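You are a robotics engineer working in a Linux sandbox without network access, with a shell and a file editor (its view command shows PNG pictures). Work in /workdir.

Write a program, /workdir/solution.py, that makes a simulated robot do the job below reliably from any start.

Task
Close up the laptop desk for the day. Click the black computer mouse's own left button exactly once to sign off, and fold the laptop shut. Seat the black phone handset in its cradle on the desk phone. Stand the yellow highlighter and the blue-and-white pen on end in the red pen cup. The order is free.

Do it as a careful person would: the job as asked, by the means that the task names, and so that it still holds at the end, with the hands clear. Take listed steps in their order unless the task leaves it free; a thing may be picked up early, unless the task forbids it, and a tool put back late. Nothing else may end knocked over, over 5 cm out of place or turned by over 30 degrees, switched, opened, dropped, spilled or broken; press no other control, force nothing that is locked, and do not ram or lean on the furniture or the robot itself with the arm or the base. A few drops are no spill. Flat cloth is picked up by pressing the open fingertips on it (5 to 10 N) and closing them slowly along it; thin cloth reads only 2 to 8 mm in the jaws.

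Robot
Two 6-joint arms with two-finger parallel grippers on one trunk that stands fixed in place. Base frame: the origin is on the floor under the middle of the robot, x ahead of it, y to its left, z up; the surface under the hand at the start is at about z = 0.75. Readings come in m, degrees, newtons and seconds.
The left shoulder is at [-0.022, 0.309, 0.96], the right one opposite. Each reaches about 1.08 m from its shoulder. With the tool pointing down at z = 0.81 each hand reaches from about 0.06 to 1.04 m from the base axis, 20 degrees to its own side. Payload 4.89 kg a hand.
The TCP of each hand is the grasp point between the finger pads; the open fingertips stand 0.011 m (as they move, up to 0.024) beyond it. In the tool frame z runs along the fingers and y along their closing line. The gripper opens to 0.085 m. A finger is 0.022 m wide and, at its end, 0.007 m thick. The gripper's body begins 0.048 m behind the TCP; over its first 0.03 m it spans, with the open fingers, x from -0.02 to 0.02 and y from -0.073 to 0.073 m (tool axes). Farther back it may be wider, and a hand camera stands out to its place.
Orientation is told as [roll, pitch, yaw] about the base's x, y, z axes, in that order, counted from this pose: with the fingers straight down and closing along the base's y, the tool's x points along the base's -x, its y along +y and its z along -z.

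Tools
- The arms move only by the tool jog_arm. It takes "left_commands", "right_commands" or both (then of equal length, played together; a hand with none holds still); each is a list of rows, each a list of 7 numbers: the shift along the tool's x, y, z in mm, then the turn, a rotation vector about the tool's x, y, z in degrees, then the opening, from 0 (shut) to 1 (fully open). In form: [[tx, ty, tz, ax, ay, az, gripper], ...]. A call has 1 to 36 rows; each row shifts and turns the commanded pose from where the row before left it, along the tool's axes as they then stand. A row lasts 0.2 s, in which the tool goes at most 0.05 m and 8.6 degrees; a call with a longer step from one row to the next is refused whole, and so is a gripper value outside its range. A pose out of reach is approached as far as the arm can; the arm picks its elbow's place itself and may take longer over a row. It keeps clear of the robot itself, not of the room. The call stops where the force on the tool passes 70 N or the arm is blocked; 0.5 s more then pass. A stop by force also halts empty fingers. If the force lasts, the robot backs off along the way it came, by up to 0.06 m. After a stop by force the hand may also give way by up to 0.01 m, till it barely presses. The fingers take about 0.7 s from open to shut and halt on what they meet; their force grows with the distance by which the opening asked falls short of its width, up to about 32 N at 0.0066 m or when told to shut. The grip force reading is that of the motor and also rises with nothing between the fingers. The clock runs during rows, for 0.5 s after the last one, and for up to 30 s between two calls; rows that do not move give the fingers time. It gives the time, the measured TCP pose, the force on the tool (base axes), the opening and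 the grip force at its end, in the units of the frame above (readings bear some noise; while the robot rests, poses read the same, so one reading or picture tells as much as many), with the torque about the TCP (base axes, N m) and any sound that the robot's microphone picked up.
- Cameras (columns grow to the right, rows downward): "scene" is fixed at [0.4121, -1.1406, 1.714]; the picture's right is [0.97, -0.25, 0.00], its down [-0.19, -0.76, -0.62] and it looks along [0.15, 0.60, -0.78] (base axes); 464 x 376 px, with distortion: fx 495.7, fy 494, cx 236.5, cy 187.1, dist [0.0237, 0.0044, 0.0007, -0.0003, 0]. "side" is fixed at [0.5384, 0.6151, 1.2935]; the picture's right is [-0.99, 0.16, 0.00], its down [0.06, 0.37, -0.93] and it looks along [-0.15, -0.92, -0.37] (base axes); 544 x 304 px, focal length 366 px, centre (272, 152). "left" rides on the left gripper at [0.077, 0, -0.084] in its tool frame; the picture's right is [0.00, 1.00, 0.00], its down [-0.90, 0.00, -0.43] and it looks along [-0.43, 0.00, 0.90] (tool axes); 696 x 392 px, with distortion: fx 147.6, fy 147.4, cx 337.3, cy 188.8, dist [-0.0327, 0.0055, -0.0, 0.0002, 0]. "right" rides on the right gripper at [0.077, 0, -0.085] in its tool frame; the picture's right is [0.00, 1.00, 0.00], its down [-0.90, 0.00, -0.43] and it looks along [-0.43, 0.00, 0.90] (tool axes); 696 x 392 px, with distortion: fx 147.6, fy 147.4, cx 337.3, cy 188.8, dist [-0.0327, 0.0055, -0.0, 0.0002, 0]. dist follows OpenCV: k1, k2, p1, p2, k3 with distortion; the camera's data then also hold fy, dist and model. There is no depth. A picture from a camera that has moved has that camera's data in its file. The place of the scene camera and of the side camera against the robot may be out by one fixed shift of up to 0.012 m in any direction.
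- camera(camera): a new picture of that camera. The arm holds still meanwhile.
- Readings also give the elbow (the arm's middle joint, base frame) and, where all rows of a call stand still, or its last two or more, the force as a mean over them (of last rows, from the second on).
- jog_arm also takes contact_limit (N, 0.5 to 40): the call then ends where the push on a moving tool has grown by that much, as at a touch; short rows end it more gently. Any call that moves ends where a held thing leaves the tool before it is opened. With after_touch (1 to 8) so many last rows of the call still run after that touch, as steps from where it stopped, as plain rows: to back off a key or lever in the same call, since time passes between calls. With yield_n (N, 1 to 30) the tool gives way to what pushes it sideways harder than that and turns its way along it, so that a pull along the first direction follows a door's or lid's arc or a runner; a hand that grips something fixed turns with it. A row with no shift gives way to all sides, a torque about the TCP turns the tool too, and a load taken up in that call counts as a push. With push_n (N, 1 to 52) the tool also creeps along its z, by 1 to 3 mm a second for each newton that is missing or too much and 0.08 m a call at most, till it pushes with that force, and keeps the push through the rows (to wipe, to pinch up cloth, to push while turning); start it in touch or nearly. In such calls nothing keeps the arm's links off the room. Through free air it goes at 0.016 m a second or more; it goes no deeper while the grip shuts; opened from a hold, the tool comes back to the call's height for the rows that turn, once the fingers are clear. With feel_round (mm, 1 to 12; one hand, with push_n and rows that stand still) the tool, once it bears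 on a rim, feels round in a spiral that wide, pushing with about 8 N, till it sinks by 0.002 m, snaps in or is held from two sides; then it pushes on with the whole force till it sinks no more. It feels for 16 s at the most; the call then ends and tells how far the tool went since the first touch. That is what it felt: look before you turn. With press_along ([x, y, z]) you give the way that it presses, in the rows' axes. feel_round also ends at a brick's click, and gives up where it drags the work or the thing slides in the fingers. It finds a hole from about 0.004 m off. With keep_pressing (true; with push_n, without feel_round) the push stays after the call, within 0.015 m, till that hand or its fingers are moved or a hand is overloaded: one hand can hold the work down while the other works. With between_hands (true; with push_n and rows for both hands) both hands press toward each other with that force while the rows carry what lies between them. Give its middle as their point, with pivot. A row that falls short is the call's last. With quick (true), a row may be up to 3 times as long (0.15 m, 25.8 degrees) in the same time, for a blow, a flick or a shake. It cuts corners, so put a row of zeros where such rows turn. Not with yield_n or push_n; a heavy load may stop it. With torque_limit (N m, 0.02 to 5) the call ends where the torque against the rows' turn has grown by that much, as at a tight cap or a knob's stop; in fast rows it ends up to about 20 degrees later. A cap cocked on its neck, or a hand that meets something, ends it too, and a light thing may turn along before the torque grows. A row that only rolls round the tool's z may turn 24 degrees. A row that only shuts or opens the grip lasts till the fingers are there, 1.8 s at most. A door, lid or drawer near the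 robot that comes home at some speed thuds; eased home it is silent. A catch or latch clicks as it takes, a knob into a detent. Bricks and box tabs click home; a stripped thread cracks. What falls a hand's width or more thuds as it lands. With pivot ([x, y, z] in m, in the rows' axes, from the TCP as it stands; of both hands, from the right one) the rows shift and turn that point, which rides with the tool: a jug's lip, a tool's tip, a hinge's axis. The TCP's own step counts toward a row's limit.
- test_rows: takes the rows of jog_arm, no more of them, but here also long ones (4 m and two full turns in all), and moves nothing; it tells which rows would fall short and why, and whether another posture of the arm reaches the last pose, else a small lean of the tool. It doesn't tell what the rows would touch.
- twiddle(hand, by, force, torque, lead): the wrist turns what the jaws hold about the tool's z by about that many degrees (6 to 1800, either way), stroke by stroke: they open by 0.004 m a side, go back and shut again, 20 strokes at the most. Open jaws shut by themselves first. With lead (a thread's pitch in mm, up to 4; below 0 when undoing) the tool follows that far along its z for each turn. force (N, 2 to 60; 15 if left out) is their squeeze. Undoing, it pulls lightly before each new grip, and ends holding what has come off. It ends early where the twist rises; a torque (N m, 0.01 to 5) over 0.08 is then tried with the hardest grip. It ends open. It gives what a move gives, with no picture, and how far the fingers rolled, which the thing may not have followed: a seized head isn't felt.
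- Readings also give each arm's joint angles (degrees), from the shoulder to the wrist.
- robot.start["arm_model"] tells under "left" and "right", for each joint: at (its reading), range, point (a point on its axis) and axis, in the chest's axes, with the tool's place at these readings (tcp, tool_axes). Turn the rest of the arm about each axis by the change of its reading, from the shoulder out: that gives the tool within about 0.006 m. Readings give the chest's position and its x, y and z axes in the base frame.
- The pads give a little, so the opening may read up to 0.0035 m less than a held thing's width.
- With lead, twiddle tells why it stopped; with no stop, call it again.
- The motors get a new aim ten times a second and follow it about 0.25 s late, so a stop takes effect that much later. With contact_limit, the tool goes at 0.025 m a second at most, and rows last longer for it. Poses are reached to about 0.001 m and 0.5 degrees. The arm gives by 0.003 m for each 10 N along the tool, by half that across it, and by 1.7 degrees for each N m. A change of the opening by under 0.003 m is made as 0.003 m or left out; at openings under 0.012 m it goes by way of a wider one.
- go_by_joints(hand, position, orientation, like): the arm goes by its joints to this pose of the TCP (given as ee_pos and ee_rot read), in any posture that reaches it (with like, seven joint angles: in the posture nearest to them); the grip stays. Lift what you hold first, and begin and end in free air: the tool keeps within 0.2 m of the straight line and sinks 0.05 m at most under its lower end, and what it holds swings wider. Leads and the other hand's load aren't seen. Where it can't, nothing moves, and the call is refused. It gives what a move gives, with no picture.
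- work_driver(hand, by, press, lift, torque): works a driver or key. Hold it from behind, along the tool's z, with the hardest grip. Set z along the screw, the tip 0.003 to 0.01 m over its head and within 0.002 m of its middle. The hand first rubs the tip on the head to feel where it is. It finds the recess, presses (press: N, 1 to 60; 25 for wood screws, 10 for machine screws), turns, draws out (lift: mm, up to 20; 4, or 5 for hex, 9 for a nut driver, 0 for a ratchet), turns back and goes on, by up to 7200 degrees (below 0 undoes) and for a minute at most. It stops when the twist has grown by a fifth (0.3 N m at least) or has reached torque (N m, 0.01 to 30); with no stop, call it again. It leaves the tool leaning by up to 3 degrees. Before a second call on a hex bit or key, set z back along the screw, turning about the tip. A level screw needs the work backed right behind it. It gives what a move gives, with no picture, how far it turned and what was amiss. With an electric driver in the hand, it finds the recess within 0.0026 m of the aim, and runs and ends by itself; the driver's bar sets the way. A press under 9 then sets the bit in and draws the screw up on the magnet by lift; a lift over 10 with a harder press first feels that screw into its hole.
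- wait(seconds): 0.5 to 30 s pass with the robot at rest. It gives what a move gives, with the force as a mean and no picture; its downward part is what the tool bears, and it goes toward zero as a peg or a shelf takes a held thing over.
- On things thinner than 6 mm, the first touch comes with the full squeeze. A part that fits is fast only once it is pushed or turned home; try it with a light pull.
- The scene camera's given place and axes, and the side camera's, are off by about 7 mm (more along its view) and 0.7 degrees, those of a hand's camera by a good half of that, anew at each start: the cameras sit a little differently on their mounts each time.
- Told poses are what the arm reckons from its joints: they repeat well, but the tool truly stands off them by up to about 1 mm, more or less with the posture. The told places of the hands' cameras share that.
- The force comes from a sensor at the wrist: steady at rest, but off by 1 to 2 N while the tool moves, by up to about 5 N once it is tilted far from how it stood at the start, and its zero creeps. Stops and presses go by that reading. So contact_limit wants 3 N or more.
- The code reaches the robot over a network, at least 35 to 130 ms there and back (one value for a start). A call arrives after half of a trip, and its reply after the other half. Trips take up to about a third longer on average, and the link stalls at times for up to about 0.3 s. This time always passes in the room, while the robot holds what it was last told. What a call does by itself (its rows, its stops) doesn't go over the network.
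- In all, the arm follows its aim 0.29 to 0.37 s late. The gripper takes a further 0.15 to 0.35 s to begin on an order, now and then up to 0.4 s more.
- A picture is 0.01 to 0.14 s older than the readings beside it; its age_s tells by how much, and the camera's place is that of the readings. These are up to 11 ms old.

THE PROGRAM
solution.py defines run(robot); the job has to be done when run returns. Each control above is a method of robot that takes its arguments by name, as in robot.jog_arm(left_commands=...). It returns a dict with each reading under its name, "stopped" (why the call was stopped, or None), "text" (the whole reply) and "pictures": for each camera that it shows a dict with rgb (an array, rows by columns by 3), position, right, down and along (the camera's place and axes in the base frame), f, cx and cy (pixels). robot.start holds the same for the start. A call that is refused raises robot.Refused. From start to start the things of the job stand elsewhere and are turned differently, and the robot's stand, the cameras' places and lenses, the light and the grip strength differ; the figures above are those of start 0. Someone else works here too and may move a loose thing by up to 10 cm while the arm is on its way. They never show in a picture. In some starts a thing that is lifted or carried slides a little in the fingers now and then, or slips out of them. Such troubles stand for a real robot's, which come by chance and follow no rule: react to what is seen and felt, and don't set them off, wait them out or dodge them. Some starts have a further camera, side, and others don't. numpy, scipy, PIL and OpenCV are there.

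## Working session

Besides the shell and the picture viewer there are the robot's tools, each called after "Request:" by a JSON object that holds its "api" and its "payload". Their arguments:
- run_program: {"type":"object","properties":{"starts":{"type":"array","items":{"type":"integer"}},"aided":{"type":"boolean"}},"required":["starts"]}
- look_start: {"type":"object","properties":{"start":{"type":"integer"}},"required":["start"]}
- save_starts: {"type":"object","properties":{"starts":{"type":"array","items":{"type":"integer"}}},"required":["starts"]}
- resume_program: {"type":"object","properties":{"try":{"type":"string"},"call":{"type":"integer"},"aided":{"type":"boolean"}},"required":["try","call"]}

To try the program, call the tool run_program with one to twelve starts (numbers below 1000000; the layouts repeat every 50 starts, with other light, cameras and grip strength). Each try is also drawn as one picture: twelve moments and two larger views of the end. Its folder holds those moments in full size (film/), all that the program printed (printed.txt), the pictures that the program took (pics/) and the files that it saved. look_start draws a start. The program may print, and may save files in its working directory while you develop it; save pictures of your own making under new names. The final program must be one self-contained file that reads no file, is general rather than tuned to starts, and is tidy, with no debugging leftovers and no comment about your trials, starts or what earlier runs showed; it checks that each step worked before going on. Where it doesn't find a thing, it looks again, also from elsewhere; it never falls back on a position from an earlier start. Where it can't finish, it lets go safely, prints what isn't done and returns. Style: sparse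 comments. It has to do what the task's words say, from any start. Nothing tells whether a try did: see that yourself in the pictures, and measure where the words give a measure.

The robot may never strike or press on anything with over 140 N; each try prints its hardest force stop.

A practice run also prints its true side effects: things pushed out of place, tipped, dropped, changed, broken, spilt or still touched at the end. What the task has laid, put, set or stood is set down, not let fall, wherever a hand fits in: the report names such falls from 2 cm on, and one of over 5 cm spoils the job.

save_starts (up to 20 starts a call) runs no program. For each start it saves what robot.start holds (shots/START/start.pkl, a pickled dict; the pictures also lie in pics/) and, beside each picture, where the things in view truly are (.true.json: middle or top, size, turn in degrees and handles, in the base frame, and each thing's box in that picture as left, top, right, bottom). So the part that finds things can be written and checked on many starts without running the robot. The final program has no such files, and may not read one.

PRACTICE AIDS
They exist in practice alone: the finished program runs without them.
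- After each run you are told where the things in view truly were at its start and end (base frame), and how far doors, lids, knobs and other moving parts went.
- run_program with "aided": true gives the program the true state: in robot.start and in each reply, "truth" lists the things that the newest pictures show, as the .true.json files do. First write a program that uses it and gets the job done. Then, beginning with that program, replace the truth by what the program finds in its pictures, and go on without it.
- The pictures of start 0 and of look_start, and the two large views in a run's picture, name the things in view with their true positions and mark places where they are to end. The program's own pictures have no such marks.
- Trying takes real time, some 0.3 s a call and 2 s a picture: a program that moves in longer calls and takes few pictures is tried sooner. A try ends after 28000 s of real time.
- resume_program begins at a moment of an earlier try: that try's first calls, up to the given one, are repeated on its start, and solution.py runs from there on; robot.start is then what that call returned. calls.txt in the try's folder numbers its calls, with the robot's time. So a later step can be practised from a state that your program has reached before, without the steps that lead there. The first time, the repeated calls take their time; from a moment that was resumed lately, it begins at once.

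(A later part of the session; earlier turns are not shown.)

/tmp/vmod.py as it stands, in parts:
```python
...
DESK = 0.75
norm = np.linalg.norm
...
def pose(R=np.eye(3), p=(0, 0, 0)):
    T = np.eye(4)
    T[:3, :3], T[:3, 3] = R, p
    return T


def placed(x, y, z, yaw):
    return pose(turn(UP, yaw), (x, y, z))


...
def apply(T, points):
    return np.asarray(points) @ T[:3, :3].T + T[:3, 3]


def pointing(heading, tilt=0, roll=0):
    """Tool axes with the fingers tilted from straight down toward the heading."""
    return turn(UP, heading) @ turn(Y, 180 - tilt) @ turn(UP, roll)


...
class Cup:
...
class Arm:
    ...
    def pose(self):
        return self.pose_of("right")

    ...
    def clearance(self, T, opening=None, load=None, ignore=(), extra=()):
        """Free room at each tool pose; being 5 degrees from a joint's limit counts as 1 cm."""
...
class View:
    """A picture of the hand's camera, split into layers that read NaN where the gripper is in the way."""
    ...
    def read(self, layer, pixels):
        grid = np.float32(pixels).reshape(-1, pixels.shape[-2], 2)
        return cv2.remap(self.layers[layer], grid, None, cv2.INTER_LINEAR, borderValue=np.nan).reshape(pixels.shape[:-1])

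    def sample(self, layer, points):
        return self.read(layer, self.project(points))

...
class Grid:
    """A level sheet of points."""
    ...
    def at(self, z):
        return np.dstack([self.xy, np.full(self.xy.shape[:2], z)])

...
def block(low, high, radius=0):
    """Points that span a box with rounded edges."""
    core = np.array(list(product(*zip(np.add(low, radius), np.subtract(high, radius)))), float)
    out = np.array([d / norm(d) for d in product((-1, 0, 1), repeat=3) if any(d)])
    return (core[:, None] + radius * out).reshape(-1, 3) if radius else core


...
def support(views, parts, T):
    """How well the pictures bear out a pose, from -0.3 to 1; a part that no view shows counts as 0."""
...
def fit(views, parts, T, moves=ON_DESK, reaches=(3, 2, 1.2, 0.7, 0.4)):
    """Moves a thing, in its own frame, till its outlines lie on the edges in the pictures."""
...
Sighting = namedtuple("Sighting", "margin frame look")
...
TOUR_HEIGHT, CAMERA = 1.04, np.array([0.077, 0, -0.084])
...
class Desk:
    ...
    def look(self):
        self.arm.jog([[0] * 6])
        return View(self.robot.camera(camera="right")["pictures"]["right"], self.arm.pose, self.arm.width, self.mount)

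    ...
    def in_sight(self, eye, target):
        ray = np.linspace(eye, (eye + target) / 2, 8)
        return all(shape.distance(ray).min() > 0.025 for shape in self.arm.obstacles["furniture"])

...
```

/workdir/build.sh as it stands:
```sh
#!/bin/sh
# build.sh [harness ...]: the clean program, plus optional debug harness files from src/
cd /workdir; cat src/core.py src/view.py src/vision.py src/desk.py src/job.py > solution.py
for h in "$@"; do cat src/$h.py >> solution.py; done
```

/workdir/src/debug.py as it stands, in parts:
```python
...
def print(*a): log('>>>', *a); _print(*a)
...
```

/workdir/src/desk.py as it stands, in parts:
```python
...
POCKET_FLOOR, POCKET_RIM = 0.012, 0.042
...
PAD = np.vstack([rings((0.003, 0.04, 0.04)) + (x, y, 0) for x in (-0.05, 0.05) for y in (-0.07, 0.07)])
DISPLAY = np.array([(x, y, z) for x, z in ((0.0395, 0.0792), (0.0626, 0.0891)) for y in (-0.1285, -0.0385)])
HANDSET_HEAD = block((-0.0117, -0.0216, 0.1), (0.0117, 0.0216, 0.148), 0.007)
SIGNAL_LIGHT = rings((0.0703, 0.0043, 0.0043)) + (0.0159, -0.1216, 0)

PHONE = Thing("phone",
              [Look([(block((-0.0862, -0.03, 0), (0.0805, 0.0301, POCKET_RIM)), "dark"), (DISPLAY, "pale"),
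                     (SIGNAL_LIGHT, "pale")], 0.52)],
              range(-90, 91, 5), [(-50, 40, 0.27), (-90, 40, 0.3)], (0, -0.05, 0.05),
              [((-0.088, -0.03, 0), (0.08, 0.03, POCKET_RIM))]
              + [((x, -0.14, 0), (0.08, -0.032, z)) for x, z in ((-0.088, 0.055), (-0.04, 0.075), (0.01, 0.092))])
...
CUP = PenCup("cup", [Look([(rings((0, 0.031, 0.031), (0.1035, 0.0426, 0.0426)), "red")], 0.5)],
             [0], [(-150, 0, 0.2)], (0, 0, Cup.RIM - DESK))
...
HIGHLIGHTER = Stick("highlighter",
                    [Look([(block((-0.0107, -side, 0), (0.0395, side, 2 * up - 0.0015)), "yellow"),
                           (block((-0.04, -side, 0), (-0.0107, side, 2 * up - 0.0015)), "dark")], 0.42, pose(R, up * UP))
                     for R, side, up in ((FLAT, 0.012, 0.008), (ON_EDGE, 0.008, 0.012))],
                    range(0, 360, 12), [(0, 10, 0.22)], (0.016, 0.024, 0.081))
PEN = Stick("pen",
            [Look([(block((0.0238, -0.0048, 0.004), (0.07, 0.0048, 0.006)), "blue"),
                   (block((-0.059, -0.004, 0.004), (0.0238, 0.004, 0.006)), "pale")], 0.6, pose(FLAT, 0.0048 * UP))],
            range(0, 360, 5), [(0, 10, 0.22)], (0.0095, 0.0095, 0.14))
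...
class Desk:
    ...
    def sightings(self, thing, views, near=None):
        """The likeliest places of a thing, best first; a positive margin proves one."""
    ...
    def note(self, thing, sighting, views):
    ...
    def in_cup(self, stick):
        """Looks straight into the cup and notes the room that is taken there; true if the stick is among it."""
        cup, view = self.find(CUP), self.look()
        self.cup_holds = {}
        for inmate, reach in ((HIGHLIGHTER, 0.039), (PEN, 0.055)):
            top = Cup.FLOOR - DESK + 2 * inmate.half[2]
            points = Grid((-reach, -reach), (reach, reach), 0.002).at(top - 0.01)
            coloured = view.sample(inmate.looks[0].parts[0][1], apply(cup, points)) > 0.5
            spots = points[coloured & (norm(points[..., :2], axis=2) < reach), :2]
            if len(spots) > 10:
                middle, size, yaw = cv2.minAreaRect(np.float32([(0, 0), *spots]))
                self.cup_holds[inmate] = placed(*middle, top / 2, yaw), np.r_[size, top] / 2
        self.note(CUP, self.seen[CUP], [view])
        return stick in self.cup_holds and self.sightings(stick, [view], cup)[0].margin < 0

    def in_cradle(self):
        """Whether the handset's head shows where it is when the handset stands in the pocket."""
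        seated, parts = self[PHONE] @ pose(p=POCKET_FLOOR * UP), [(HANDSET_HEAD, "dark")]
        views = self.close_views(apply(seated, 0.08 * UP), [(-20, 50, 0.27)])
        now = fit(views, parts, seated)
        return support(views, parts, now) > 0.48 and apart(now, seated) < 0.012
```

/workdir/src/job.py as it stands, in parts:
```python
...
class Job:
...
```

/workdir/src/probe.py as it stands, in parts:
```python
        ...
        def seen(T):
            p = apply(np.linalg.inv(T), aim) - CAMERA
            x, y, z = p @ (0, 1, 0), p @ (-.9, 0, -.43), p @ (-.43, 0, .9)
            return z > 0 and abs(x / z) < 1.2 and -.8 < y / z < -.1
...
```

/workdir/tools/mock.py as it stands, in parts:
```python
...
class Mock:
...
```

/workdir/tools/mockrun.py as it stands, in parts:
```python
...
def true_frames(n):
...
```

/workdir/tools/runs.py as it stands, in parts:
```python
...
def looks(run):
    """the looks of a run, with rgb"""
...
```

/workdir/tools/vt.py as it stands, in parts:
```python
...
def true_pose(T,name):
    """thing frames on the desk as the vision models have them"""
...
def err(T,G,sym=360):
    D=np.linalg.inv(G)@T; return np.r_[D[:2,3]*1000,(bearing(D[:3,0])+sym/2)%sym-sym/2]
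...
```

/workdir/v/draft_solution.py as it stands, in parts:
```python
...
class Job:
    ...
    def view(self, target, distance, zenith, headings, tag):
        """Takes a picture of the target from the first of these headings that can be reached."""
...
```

```bash
cd /workdir && python3 - <<'E'
import re
s=open('src/desk.py').read()
old=s[s.index("        for inmate, reach in ((HIGHLIGHTER, 0.039)"):s.index("    def in_cradle")]
new='''        for inmate, reach in ((HIGHLIGHTER, 0.039), (PEN, 0.055)):
            top = Cup.FLOOR - DESK + 2 * inmate.half[2]
            points = Grid((-reach, -reach), (reach, reach), 0.002).at(top - 0.01)
            coloured = view.sample(inmate.looks[0].parts[0][1], apply(cup, points)) > 0.5
            spots = points[coloured & (norm(points[..., :2], axis=2) < reach), :2]
            if sum(norm(spots, axis=1) < 0.039) > 8 and self.sightings(inmate, [view], cup)[0].margin < 0:
                middle, size, yaw = cv2.minAreaRect(np.float32([(0, 0), *spots]))
                self.cup_holds[inmate] = placed(*middle, top / 2, yaw), np.r_[size, top] / 2
        self.note(CUP, self.seen[CUP], [view])
        return stick in self.cup_holds

'''
open('src/desk.py','w').write(s.replace(old,new))
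E
grep -H "see phone" runs/01[0156]_*/log.txt | sed 's/runs\///; s/log.txt://' 
```

```text
010_start0/   29  see phone pic 7 7 views look 0 margin 0.07/-0.33 [-2.2  1.9  0.3]
010_start0/   59  see phone pic 9 2 views look 0 margin 0.28/-0.32 [-0.7  1.4  0.3]
010_start4/   31  see phone pic 7 7 views look 0 margin 0.23/-0.29 [-1.1 -2.9  0.7]
010_start4/   62  see phone pic 9 2 views look 0 margin 0.29/-0.24 [-0.3 -0.6  0.2]
010_start4/  232  see phone pic 28 2 views look 0 margin 0.28/-0.23 [-0.8 -0.8  0.5]
010_start4/  339  see phone pic 36 2 views look 0 margin 0.28/-0.24 [-1.2 -0.7 -0. ]
010_start4/  532  see phone pic 53 2 views look 0 margin 0.29/-0.26 [-0.9 -0.8  0. ]
010_start6/   31  see phone pic 7 7 views look 0 margin 0.19/-0.33 [ 0.  -0.8  0.3]
010_start6/   63  see phone pic 9 2 views look 0 margin 0.27/-0.29 [-0.6  1.   0. ]
010_start8/   29  see phone pic 7 7 views look 0 margin 0.23/-0.41 [-1.  -1.5  0.1]
010_start8/   58  see phone pic 9 2 views look 0 margin 0.34/-0.25 [-0.9  0.6  0.4]
011_start16/   28  see phone pic 7 7 views look 0 margin 0.21/-0.35 [-2.7 -1.6  0.4]
011_start16/   47  see phone pic 9 2 views look 0 margin 0.30/-0.28 [-2.8 -0.1  0.4]
011_start36/   29  see phone pic 7 7 views look 0 margin 0.02/-0.23 [-1.1 -0.7  0.6]
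011_start36/   46  see phone pic 8 1 views look 0 margin 0.28/-0.28 [-2.7 -0.3  0.3]
011_start4/   30  see phone pic 7 7 views look 0 margin 0.26/-0.35 [-0.5 -2.5  0.4]
011_start4/   52  see phone pic 9 2 views look 0 margin 0.29/-0.23 [ 0.7 -0.9  0.1]
015_start0/   29  see phone pic 7 7 views look 0 margin 0.11/-0.38 [-1.9  1.3  0.1]
015_start0/   52  see phone pic 9 2 views look 0 margin -0.14/-0.35 [-0.5  2.   0.3]
015_start0/   81  see phone pic 16 7 views look 0 margin 0.11/-0.48 [-2.1  1.4  0.6]
015_start0/   93  see phone pic 18 2 views look 0 margin 0.06/-0.33 [-0.5  1.9  0.1]
015_start36/   29  see phone pic 7 7 views look 0 margin 0.04/-0.32 [-2.2 -1.1  0.3]
015_start36/   48  see phone pic 8 1 views look 0 margin 0.29/-0.28 [-2.8 -0.9  0.2]
015_start36/   85  see phone pic 14 1 views look 0 margin 0.27/-0.30 [-3.1 -0.4  0.2]
015_start4/   32  see phone pic 7 7 views look 0 margin 0.23/-0.33 [-1.3 -3.1  0.4]
015_start4/   55  see phone pic 9 2 views look 0 margin -0.09/-0.35 [-1.3 -0.5  0.4]
015_start4/   64  see phone pic 11 2 views look 0 margin 0.04/-0.37 [-1.  -0.4  0.5]
015_start8/   29  see phone pic 7 7 views look 0 margin 0.20/-0.40 [ 0.7 -0.7 -0.1]
015_start8/   51  see phone pic 9 2 views look 0 margin -0.06/-0.40 [-1.1 -0.1  0.4]
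015_start8/   60  see phone pic 11 2 views look 0 margin 0.30/-0.31 [-1.   0.1  0.3]
016_start0/   30  see phone pic 7 7 views look 0 margin 0.07/-0.37 [-1.   1.2  0.2]
016_start0/   54  see phone pic 9 2 views look 0 margin 0.07/-0.32 [ 0.9  1.7 -0.3]
016_start120/   28  see phone pic 7 7 views look 0 margin 0.19/-0.27 [-6.   1.6  0.1]
016_start120/   57  see phone pic 9 2 views look 0 margin -0.40/-0.41 [-2.6 -5.5 -0.3]
016_start120/   86  see phone pic 16 7 views look 0 margin -0.01/-0.34 [-5.6 -0.3  0.4]
016_start120/   97  see phone pic 18 2 views look 0 margin 0.19/-0.25 [-2.8  1.7  0.3]
016_start172/   28  see phone pic 7 7 views look 0 margin 0.18/-0.40 [-3.  -2.6  0.8]
016_start172/   56  see phone pic 9 2 views look 0 margin 0.15/-0.40 [-3.3 -1.8  0.3]
016_start226/   29  see phone pic 7 7 views look 0 margin 0.26/-0.37 [ 0.5 -0.4  0.5]
016_start226/   52  see phone pic 9 2 views look 0 margin 0.09/-0.36 [-0.8  0.8 -0. ]
016_start281/   29  see phone pic 7 7 views look 0 margin 0.17/-0.31 [-4.1 -0.   0.1]
016_start281/   58  see phone pic 9 2 views look 0 margin 0.08/-0.33 [-3.1 -0.8  0.9]
016_start281/   98  see phone pic 16 2 views look 0 margin 0.09/-0.39 [-3.1 -1.   1.1]
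016_start333/   30  see phone pic 7 7 views look 0 margin 0.20/-0.29 [-1.  -2.3  0.9]
016_start333/   59  see phone pic 9 2 views look 0 margin 0.13/-0.40 [-3.3 -0.8  0.6]
016_start388/   28  see phone pic 7 7 views look 0 margin 0.23/-0.28 [-4.8 -2.7  0.3]
016_start388/   56  see phone pic 9 2 views look 0 margin 0.09/-0.46 [-5.1 -1.5  0.8]
016_start67/   29  see phone pic 7 7 views look 0 margin 0.20/-0.37 [-0.7 -0.5  0.6]
016_start67/   52  see phone pic 9 2 views look 0 margin 0.12/-0.27 [-1.  -0.3  0.4]
```

```bash
cd /workdir && cat tools/runs.py; grep -h "uvz" runs/016_*/log.txt | grep feel | cut -c1-230 | head -60
```

```text
import sys,glob,pickle,os,json,numpy as np
sys.path.insert(0,'/workdir/tools')
from geo import load
def looks(run):
    """the looks of a run, with rgb"""
    if not os.path.isdir(run): run=glob.glob(f'/workdir/runs/{run}')[0]
    pk=sorted(glob.glob(run+'/[0-9]*_*.pkl'),key=lambda f:int(os.path.basename(f).split('_')[0])); pn=sorted(glob.glob(run+'/pics/*_right.png'))[1:]
    out=[]
    for a,b in zip(pk,pn):
        p=pickle.load(open(a,'rb')); p['rgb']=load(b)['rgb']; p['file']=b; out.append(p)
    return out
   94    feel 4 touch [0.8305, -0.8197, 0.9265] [-0.6, 0.0, -0.1] 0.0465 in hand [16.7 -1.3 52.4] tilt 6 | uvz [-29.2   8.8  35. ] yaw 1.0 q 58.5
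  101    feel 4 free [0.8493, -0.8441, 0.8965] [-1.5, 0.0, -1.2] 0.0465 in hand [16.5 -0.5 52.4] tilt 6 | uvz [1.4 7.9 5. ] yaw 0.0 q 51.6
  103    feel 4 free [0.8493, -0.8436, 0.8941] [-2.2, -1.1, -1.0] 0.0465 in hand [17.1 -1.3 52.9] tilt 6 | uvz [0.8 7.2 2. ] yaw 0.0 q 51.7
  133    feel 4 touch [0.8785, -0.8181, 0.9258] [1.5, -0.7, 0.1] 0.0462 in hand [18.8  0.2 50.7] tilt 6 | uvz [-34.9   9.7  35. ] yaw -1.0 q 43.9
  138    feel 4 touch [0.895, -0.8387, 0.9261] [0.0, 0.1, 0.2] 0.0462 in hand [18.7  0.6 51. ] tilt 6 | uvz [-6.5  9.4 35. ] yaw -1.0 q 37.3
  146    feel 4 free [0.899, -0.8448, 0.8969] [-0.5, -0.4, -1.3] 0.0462 in hand [19.  -0.1 50.8] tilt 6 | uvz [-1.4  7.7  6. ] yaw -1.0 q 33.5
  147    feel 4 free [0.8986, -0.8445, 0.8943] [-0.9, -0.3, -0.7] 0.0462 in hand [18.5  0.1 51.4] tilt 6 | uvz [-1.4  7.7  3. ] yaw -1.0 q 33.9
   92    feel 4 touch [0.8753, -0.8178, 0.9253] [1.2, -0.6, 0.5] 0.0464 in hand [17.5  0.4 50.6] tilt 6 | uvz [-34.7   6.9  35. ] yaw 1.0 q 45.5
   97    feel 4 touch [0.8924, -0.8385, 0.9255] [1.4, -0.8, 0.1] 0.0464 in hand [17.7  0.9 50.7] tilt 6 | uvz [-7.   7.2 35. ] yaw 1.0 q 37.7
  106    feel 4 free [0.8962, -0.844, 0.8968] [1.1, -0.5, -1.5] 0.0464 in hand [17.3  0.4 51.2] tilt 6 | uvz [-1.3  6.3  6. ] yaw 1.0 q 35.3
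  108    feel 4 free [0.8966, -0.8436, 0.8934] [1.3, -0.6, -1.1] 0.0464 in hand [17.8  0.5 50.6] tilt 6 | uvz [-2.   6.9  3. ] yaw 1.0 q 35.5
   92    feel 4 touch [0.8295, -0.7669, 0.9265] [0.4, -0.4, 0.3] 0.046 in hand [16.6 -1.  52.4] tilt 6 | uvz [-31.3   9.3  35. ] yaw 1.0 q 63.8
  100    feel 4 free [0.8468, -0.7916, 0.8967] [-0.3, -0.4, -0.7] 0.046 in hand [16.1 -0.5 52.7] tilt 6 | uvz [-0.6  7.   5. ] yaw 1.0 q 58.8
  101    feel 4 free [0.847, -0.7915, 0.8936] [-0.5, -0.6, -1.2] 0.046 in hand [16.1 -0.7 52.6] tilt 6 | uvz [-0.6  7.   2. ] yaw 1.0 q 58.9
  134    feel 4 touch [0.8242, -0.8166, 0.9302] [0.4, -0.1, 0.7] 0.046 in hand [18.3  0.1 55.6] tilt 6 | uvz [-35.3   6.1  35. ] yaw 1.0 q 60.4
  142    feel 4 free [0.8441, -0.8421, 0.9007] [0.5, -0.5, -1.1] 0.046 in hand [17.9 -0.3 55.2] tilt 6 | uvz [-2.5  4.7  6. ] yaw 1.0 q 54.1
  143    feel 4 free [0.8443, -0.8422, 0.898] [0.0, -0.4, -0.9] 0.046 in hand [18.2 -0.4 55.5] tilt 6 | uvz [-2.5  4.7  3. ] yaw 1.0 q 54.2
   96    feel 4 touch [0.8263, -0.7684, 0.9259] [0.1, 1.2, 0.6] 0.0461 in hand [17.6  0.2 51.3] tilt 6 | uvz [-34.    7.7  35. ] yaw 0.0 q 64.8
  104    feel 4 touch [0.8442, -0.7925, 0.8985] [0.0, 0.5, 0.8] 0.0461 in hand [18.9  0.2 56.8] tilt 6 | uvz [-3.3  5.4  2. ] yaw 0.0 q 59.7
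   90    feel 4 touch [0.8237, -0.8159, 0.9262] [0.0, -0.2, 0.7] 0.0465 in hand [15.8 -0.3 52.3] tilt 6 | uvz [-35.3   6.1  35. ] yaw -1.0 q 60.2
   94    feel 4 touch [0.8414, -0.8374, 0.9264] [0.7, 0.0, 0.5] 0.0465 in hand [16.2  0.1 52.4] tilt 6 | uvz [-6.3  6.6 35. ] yaw -1.0 q 55.0
  101    feel 4 free [0.8443, -0.8436, 0.8976] [-0.2, -0.2, -0.3] 0.0465 in hand [16.2  0.2 52.5] tilt 6 | uvz [-1.1  4.9  6. ] yaw -1.0 q 53.3
  102    feel 4 free [0.8444, -0.844, 0.8943] [-0.1, -1.2, -0.8] 0.0465 in hand [15.8 -0.3 52.4] tilt 6 | uvz [-0.4  4.2  3. ] yaw -1.0 q 53.5
   88    feel 4 touch [0.8781, -0.818, 0.9263] [-1.2, 0.4, -1.0] 0.0461 in hand [16.6  0.9 52. ] tilt 6 | uvz [-31.3   9.3  35. ] yaw 1.0 q 44.7
   96    feel 4 free [0.896, -0.8432, 0.897] [-1.2, -0.2, -2.7] 0.0461 in hand [15.6  0.8 52.1] tilt 6 | uvz [0.1 6.4 6. ] yaw 1.0 q 35.4
   98    feel 4 free [0.8966, -0.8436, 0.894] [-1.1, -0.3, -2.5] 0.0461 in hand [16.2  0.6 51.8] tilt 6 | uvz [0.1 6.4 3. ] yaw 1.0 q 35.5
```

```bash
cd /workdir && ls old; grep -n -A4 '^PHONE' old/src_ctx5/desk.py; cat > exp/phone2.py <<'E'
import sys; sys.path[:0]=['/workdir/tools']
from vt import *
parts=PHONE.looks[0].parts
for run in sorted(glob.glob('/workdir/runs/01[0156]_*')):
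    L=looks(run); V=[View(p,p['pose'],p['width'],L[8]['mount']) for p in L[:9]]; G=true_pose(L[7]['truth'],'phone')
    n=2 if L[8]['tag']=='phone' else 1
    print(run[-12:],end=' ')
    for name,vs in (('c1',V[7:8]),('c2',V[8:7+n]),('c12',V[7:7+n]),('all',V[:7+n])):
        if not vs: continue
        T=fit(vs,parts,fit(vs,parts,G,reaches=(4,2)))
        print(name,err(T,G),(np.array([support(vs,[q],T) for q in parts])*100).astype(int),end=' ')
    print((apply(np.linalg.inv(G),V[7].origin)*100).astype(int),(apply(np.linalg.inv(G),V[8].origin)*100).astype(int))
E
python3 exp/phone2.py
```

```text
core.py
fake_eye.py
job.py
solution_draft.py
src_ctx5
view.py
vision.py
42:PHONE = Thing("phone",
43-              [Look([(block((-0.0862, -0.03, 0), (0.0805, 0.0301, POCKET_RIM)), "dark"), (DISPLAY, "pale"),
44-                     (SIGNAL_LIGHT, "pale")], 0.52)],
45-              range(-90, 91, 5), [(-50, 40, 0.27), (-95, 25, 0.27)], (0, -0.05, 0.05),
46-              [((-0.088, -0.03, 0), (0.08, 0.03, POCKET_RIM))]
s/010_start0 c1 [ 0.4  2.  -0.3] [51 86 72] c2 [-0.4  0.9  0.3] [72 94 72] c12 [-0.   1.5  0. ] [61 92 84] all [-0.5  1.6  0. ] [49 93 74] [-16   1  25] [-8  3 29]
s/010_start4 c1 [-3.  -0.6  0.8] [56 93 72] c2 [ 0.8 -0.8 -0.3] [74 95 72] c12 [-0.5 -0.8  0.3] [62 96 84] all [ 0.  -0.9  0. ] [51 97 94] [-16   0  25] [-7  2 30]
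s/010_start6 c1 [-0.   1.4  0. ] [49 85 72] c2 [-0.6  0.9  0. ] [71 95 72] c12 [-0.3  0.9  0. ] [61 93 84] all [-0.6  0.8  0. ] [47 94 86] [-16   0  25] [-8  3 29]
s/010_start8 c1 [-1.1  0.5  0.6] [75 91 72] c2 [-0.1  0.4  0.2] [76 94 72] c12 [-0.4  0.4  0.2] [76 95 84] all [-0.7  0.   0.3] [62 95 87] [-16   1  26] [-10   0  29]
/011_start16 c1 [-2.8 -0.2  0.3] [61 90 72] c2 [-2.5  0.   0.3] [69 95 72] c12 [-2.7 -0.2  0.2] [66 95 84] all [-2.4 -0.3  0. ] [52 95 92] [-16   0  24] [-8  2 28]
/011_start36 c1 [-2.9 -0.4  0.3] [80 89 72] c12 [-2.9 -0.4  0.3] [80 89 72] all [-2.  -0.8  0.4] [61 84 49] [-16   1  25] [-28  -2  30]
s/011_start4 c1 [-1.8 -0.4  0.6] [54 93 72] c2 [ 1.6 -1.1 -0.4] [73 95 72] c12 [-0.1 -0.7  0.2] [61 96 84] all [ 0.1 -0.9  0. ] [52 97 94] [-16   0  26] [-8  2 30]
s/015_start0 c1 [-0.1  1.9  0. ] [45 85 72] c2 [-0.8  1.1  0.8] [ 39   0 -21] c12 [-0.   1.7  0. ] [42 42 29] all [-0.6  1.7  0. ] [42 76 55] [-16   1  25] [ -6 -18  37]
/015_start36 c1 [-2.8 -0.7  0.2] [77 90 72] c12 [-2.8 -0.7  0.2] [77 90 72] all [-2.3 -1.   0.2] [62 81 48] [-16   0  25] [-28  -2  30]
s/015_start4 c1 [-2.8 -0.3  0.8] [57 93 72] c2 [-0.1 -2.4  0. ] [ 40   0 -21] c12 [-1.4 -0.7  0.2] [50 48 29] all [-1.  -1.1  0. ] [45 82 73] [-16   0  26] [ -6 -19  38]
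s/015_start8 c1 [-1.  -0.1  0.6] [78 91 72] c2 [-0.7 -0.2  0.4] [ 36   3 -21] c12 [-1.1  0.1  0.3] [61 47 29] all [-0.7 -0.3  0.3] [56 78 61] [-16   1  25] [ -6 -18  37]
s/016_start0 c1 [-0.1  2.   0. ] [48 83 72] c2 [ 0.8 -5.8 -0.7] [ 43  18 -21] c12 [ 0.6  1.5 -0.3] [12 81 84] all [-0.8  1.3  0.3] [29 88 76] [-16   1  25] [-15   7  28]
016_start120 c1 [-3.   1.1  0.3] [-6 94 72] c2 [-2.8 -5.4  0. ] [ 50   1 -21] c12 [-2.4 -5.5 -0.3] [10 30 -5] all [-4.4  0.8  0. ] [30 81 66] [-16   1  25] [-15   7  27]
016_start172 c1 [-2.9 -1.6  0.3] [75 90 72] c2 [-3.  -7.4 -0.2] [ 54  21 -21] c12 [-3.1 -1.9  0.2] [40 76 84] all [-2.6 -1.6  0.3] [44 89 77] [-16   0  25] [-14   6  28]
016_start226 c1 [-0.7  1.4  0. ] [53 93 72] c2 [-0.  -5.9 -0.5] [ 37  23 -21] c12 [ 0.   1.2 -0.2] [16 81 84] all [-0.1  0.8  0. ] [33 93 93] [-16   0  25] [-14   7  27]
016_start281 c1 [-2.9  0.2  0.5] [56 82 72] c2 [-0.4 -6.5 -0.2] [ 40  17 -21] c12 [-3.6 -0.6  1.1] [25 73 84] all [-2.5 -0.2  0.6] [27 87 56] [-17   0  25] [-15   7  27]
016_start333 c1 [-3.1 -0.4  0.6] [57 94 72] c2 [-1.3 -6.8 -0.5] [40 41  0] c12 [-4.5 -1.2  1.1] [26 89 84] all [-1.6 -1.1  0.1] [35 95 93] [-16   0  26] [-14   7  28]
016_start388 c1 [-4.3 -1.6  0.3] [60 78 72] c2 [-1.4 -8.6 -0.6] [ 43  17 -21] c12 [-4.7 -1.9  0.8] [23 75 84] all [-4.6 -2.2  0.8] [33 89 82] [-16   0  25] [-14   6  27]
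/016_start67 c1 [-1.3  0.3  0.3] [70 83 72] c2 [-1.1  9.2  0.6] [ 44  15 -21] c12 [-0.9 -0.2  0.3] [31 76 84] all [-1.  -0.3  0.3] [41 89 88] [-16   1  25] [-14   7  28]
```

```bash
cd /workdir && ./build.sh && cat > exp/sights2.py <<'E'
import sys,os; sys.path[:0]=['/workdir/tools','/workdir']
from mockrun import *
for n in (0,4,8,36):
    m=Mock(n); F,look=true_frames(n); J=Job(m); D=J.desk; S.support=lambda v,p,T:-abs(np.degrees(np.arctan2(T[0,2],T[2,2]))-75)
    for th in F: D.note(th,Sighting(0,F[th],look[th]),[])
    print(n)
    for aim in [PHONE.aim,(-.02,-.02,.05)]:
      target=apply(F[PHONE],aim)
      for zen in (15,20,25,30,35):
        o=''
        for h in range(-130,-29,10):
          for d in (.22,.27,):
                R,ray=pointing(h,zen-10),pointing(h,zen); eye=target-d*ray[:,2]
                c=J.arm.clearance([pose(R,eye-R@CAMERA)])[0]
                o+='%3d%s'%(max(c*1000,-9),' ' if D.in_sight(eye,target) else 'x')
          o+='|'
        print('  ',zen,o)
E
OMP_NUM_THREADS=1 python3 exp/sights2.py
```

```text
0
   15  -9x -9x| -9  -9 | -9  -9 | -9  -9 | -9  -9 | -9  -9 | -9  -9 | -9  -9 | -9  -9 | -9  -9 | -9  -9 |
   20  -9  -2 | -9  -9 | -9  -9 | -9  -9 | -9  -9 | -9  -9 | -9  -9 | -9  -9 | -9  -9 | -9  -9 | -9  -9 |
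   25  -9  -9 | -9  -9 | -9  -9 | -9  -9 | -9  -7 | -9  -2 | -9  -2 | -9  -1 | -9   0 | -9   1 | -9   2 |
   30  -9  -9 | -9  -9 | -9  -7 | -9  -1 | -9   2 | -6   6 | -2  10 | -1  14 |  0  15 |  0   7 |  0   1 |
   35  -2  -9 | -9  -3 | -9   8 | -9  17 | -2  23 |  3  28 | -7  32 | -9  27 | -9  15 | -9   3 | -9  -6 |
   15  -9  -9 | -9  -9 | -9  -9 | -9  -9 | -9  -9 | -9  -9 | -9  -9 | -9  -9 | -9  -9 | -9  -9 | -9  -9 |
   20  -9  -9 | -9  -9 | -9  -8 | -9  -9 | -9  -9 | -9  -9 | -9  -9 | -9  -9 | -9  -9 | -9  -9 | -9  -9 |
   25  -9  -5 | -9  -2 | -7   5 | -9   6 | -9   7 | -9   8 | -9  10 | -9   9 | -9   8 | -9   7 | -9   6 |
   30  -9  -9 | -2  14 | -7  27 | -9  30 |  0  32 |  8  33 |  9  34 |  6  34 |  0  33 |  0  32 |  0  30 |
   35  -1  -9 |  7  23 | -9  25 | -9  18 | -5  25 | 17  29 | 12  25 |  0  23 | -6  26 | -5  33 | -5  22 |
4
   15  -9x -9x| -9  -9 | -9  -9 | -9  -9 | -9  -9 | -9  -9 | -9  -9 | -9  -9 | -9  -9 | -9  -9 | -9  -9 |
   20  -9  -9 | -9  -9 | -9  -9 | -9  -9 | -9  -9 | -9  -9 | -9  -9 | -9  -9 | -9  -9 | -9  -9 | -9  -9 |
   25  -9  -9 | -9  -9 | -9  -9 | -9  -9 | -9  -7 | -9  -2 | -9  -2 | -9  -1 | -9   0 | -9   1 | -9   2 |
   30  -9  -9 | -9  -9 | -9  -7 | -9  -1 | -9   2 | -6   6 | -2  10 | -1  14 |  0  15 |  0   7 |  0   1 |
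   35  -9  -9 | -9  -3 | -9   8 | -9  17 | -2  23 |  3  28 | -7  32 | -9  27 | -9  15 | -9   3 | -9  -6 |
   15  -9  -9 | -9  -9 | -9  -9 | -9  -9 | -9  -9 | -9  -9 | -9  -9 | -9  -9 | -9  -9 | -9  -9 | -9  -9 |
   20  -9  -9 | -9  -9 | -9  -8 | -9  -9 | -9  -9 | -9  -9 | -9  -9 | -9  -9 | -9  -9 | -9  -9 | -9  -9 |
   25  -9  -9 | -9  -2 | -7   5 | -9   6 | -9   7 | -9   8 | -9  10 | -9   9 | -9   8 | -9   7 | -9   6 |
   30  -9   0 | -2  14 | -7  27 | -9  30 |  0  32 |  8  33 |  9  34 |  5  34 |  1  33 |  0  32 |  0  30 |
   35  -1  -9 |  7  31 | -9  25 | -9  18 | -5  25 | 17  29 |  9  25 | -5  23 | -9  26 | -9  33 | -9  22 |
8
   15  -9x -9x| -9  -9 | -9  -9 | -9  -9 | -9  -9 | -9  -9 | -9  -9 | -9  -9 | -9  -9 | -9  -9 | -9  -9 |
   20  -9  -9 | -9  -9 | -9  -9 | -9  -9 | -9  -9 | -9  -9 | -9  -9 | -9  -9 | -9  -9 | -9  -9 | -9  -9 |
   25  -9  -9 | -9  -9 | -9  -9 | -9  -9 | -9  -7 | -9  -2 | -9  -2 | -9  -1 | -9   0 | -9   1 | -9   2 |
   30  -9  -9 | -9  -9 | -9  -9 | -9  -1 | -9   2 | -6   6 | -2  10 | -1  14 |  0  15 |  0   7 |  0   1 |
   35  -9  -9 | -9  -9 | -1  -9 | -9  17 | -2  23 |  3  28 | -7  32 | -9  27 | -9  15 | -9   3 | -9  -6 |
   15  -9  -9 | -9  -9 | -9  -9 | -9  -9 | -9  -9 | -9  -9 | -9  -9 | -9  -9 | -9  -9 | -9  -9 | -9  -9 |
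   20  -9  -9 | -9  -9 | -9  -9 | -9  -9 | -9  -9 | -9  -9 | -9  -9 | -9  -9 | -9  -9 | -9  -9 | -9  -9 |
   25  -9  -9 | -9  -9 | -9  -9 | -9  -5 | -9   7 | -9   8 | -9  10 | -9   9 | -9   8 | -9   7 | -9   6 |
   30  -9  -9 | -9  -9 | -1  -9 | -9  22 |  0  32 |  8  33 |  9  34 |  5  34 |  1  33 |  0  32 |  0  30 |
   35  -9  -9 | -9  -9 | -9  -9 | -9  18 | -5  25 | 17  29 | 10  25 | -4  23 | -9  26 | -9  33 | -9  22 |
36
   15  -9x -9x| -9  -9 | -9  -9 | -9  -9 | -9  -9 | -9  -9 | -9  -9 | -9  -9 | -9  -9 | -9  -9 | -9  -9 |
   20  -9  -9 | -9  -9 | -9  -9 | -9  -9 | -9  -9 | -9  -9 | -9  -9 | -9  -9 | -9  -9 | -9  -9 | -9  -9 |
   25  -9  -9 | -9  -9 | -9  -9 | -9  -9 | -9  -9 | -9  -9 | -9  -9 | -9  -9 | -9   0 | -9   1 | -5   2 |
   30  -9  -9 | -9  -9 | -9  -9 | -9  -9 | -9  -9 | -9  -7 | -2  10 | -1  14 |  0  15 |  0   7 |  0   1 |
   35  -9  -9 | -9  -9 | -9  -9 | -9  -9 | -9  -9 |  3  28 | -7  32 | -9  27 | -9  15 | -9   3 | -9  -6 |
   15  -9  -9 | -9  -9 | -9  -9 | -9  -9 | -9  -9 | -9  -9 | -9  -9 | -9  -9 | -9  -9 | -9  -9 | -9  -9 |
   20  -9  -9 | -9  -9 | -9  -9 | -9  -9 | -9  -9 | -9  -9 | -9  -9 | -9  -9 | -9  -9 | -9  -9 | -9  -9 |
   25  -9  -9 | -9  -9 | -9  -9 | -9  -9 | -9  -9 | -9  -9 | -9  -9 | -9   3 | -9   8 | -9   7 | -9   6 |
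   30  -9  -9 | -9  -9 | -9  -9 | -9  -9 | -9  -9 |  0   6 |  9  34 |  5  34 |  1  33 |  0  32 |  0  30 |
   35  -9  -9 | -9  -9 | -9  -9 | -9  -9 | -4  -8 | 17  29 |  9  25 | -5  23 | -9  26 | -9  33 | -9  22 |
```

```bash
cd /workdir && python3 - <<'E'
s=open('src/desk.py').read()
s=s.replace("((0.0395, 0.0792), (0.0626, 0.0891))","((0.037, 0.0792), (0.0601, 0.0891))").replace("+ (0.0159, -0.1216, 0)","+ (0.0134, -0.1216, 0)")
s=s.replace('''block((-0.0862, -0.03, 0), (0.0805, 0.0301, POCKET_RIM)), "dark"), (DISPLAY, "pale"),
                     (SIGNAL_LIGHT, "pale")], 0.52)],
              range(-90, 91, 5), [(-50, 40, 0.27), (-90, 40, 0.3)], (0, -0.05, 0.05),''','''block((-0.0887, -0.03, 0), (0.078, 0.03, POCKET_RIM)), "dark"), (DISPLAY, "pale"),
                     (SIGNAL_LIGHT, "pale")], 0.42)],
              range(-90, 91, 5), [(-50, 40, 0.27)], (0, -0.05, 0.05),''')
open('src/desk.py','w').write(s)
E
grep -n -A4 '^PHONE' src/desk.py; cat tools/brief.py; ./build.sh debug
```

```text
48:PHONE = Thing("phone",
49-              [Look([(block((-0.0887, -0.03, 0), (0.078, 0.03, POCKET_RIM)), "dark"), (DISPLAY, "pale"),
50-                     (SIGNAL_LIGHT, "pale")], 0.42)],
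51-              range(-90, 91, 5), [(-50, 40, 0.27)], (0, -0.05, 0.05),
52-              [((-0.088, -0.03, 0), (0.08, 0.03, POCKET_RIM))]
"""brief.py RUNGLOB: the noteworthy lines of each log"""
import sys,glob,re
for f in sorted(glob.glob(f'/workdir/runs/{sys.argv[1]}*/log.txt')):
    print('==',f.split('/')[-2])
    for l in open(f):
        l=l.rstrip(); m=re.search(r'see (\w+) pic (\d+) (\d) views look (\d) margin (\S+)/(\S+) \[(.*)\]',l)
        if m:
            try: e=[abs(float(x)) for x in m[7].split()]
            except ValueError: continue
            mg,o=float(m[5]),float(m[6]); tour=int(m[3])>=5
            if mg<-.12 and m[1] in('pen','highlighter') and not tour and max(e[:2])>20: continue
            if (mg<.06 or mg<o+.1 or max(e[:2])>(6 if tour else 4) or e[2]>(8 if tour else 4)): print(l[:120])
        elif re.search('>>>|STOP|thud',l) or ('moved' in l and not re.search('moved (phone handset|highlighter|pen) ',l)) or 'in_cradle False' in l: print(l[:170])
        elif 'feel 4 touch' in l and 'uvz' in l and '[-3' not in l.split('uvz')[1][:5] and '[-2' not in l.split('uvz')[1][:5]: print(l[:190])
```

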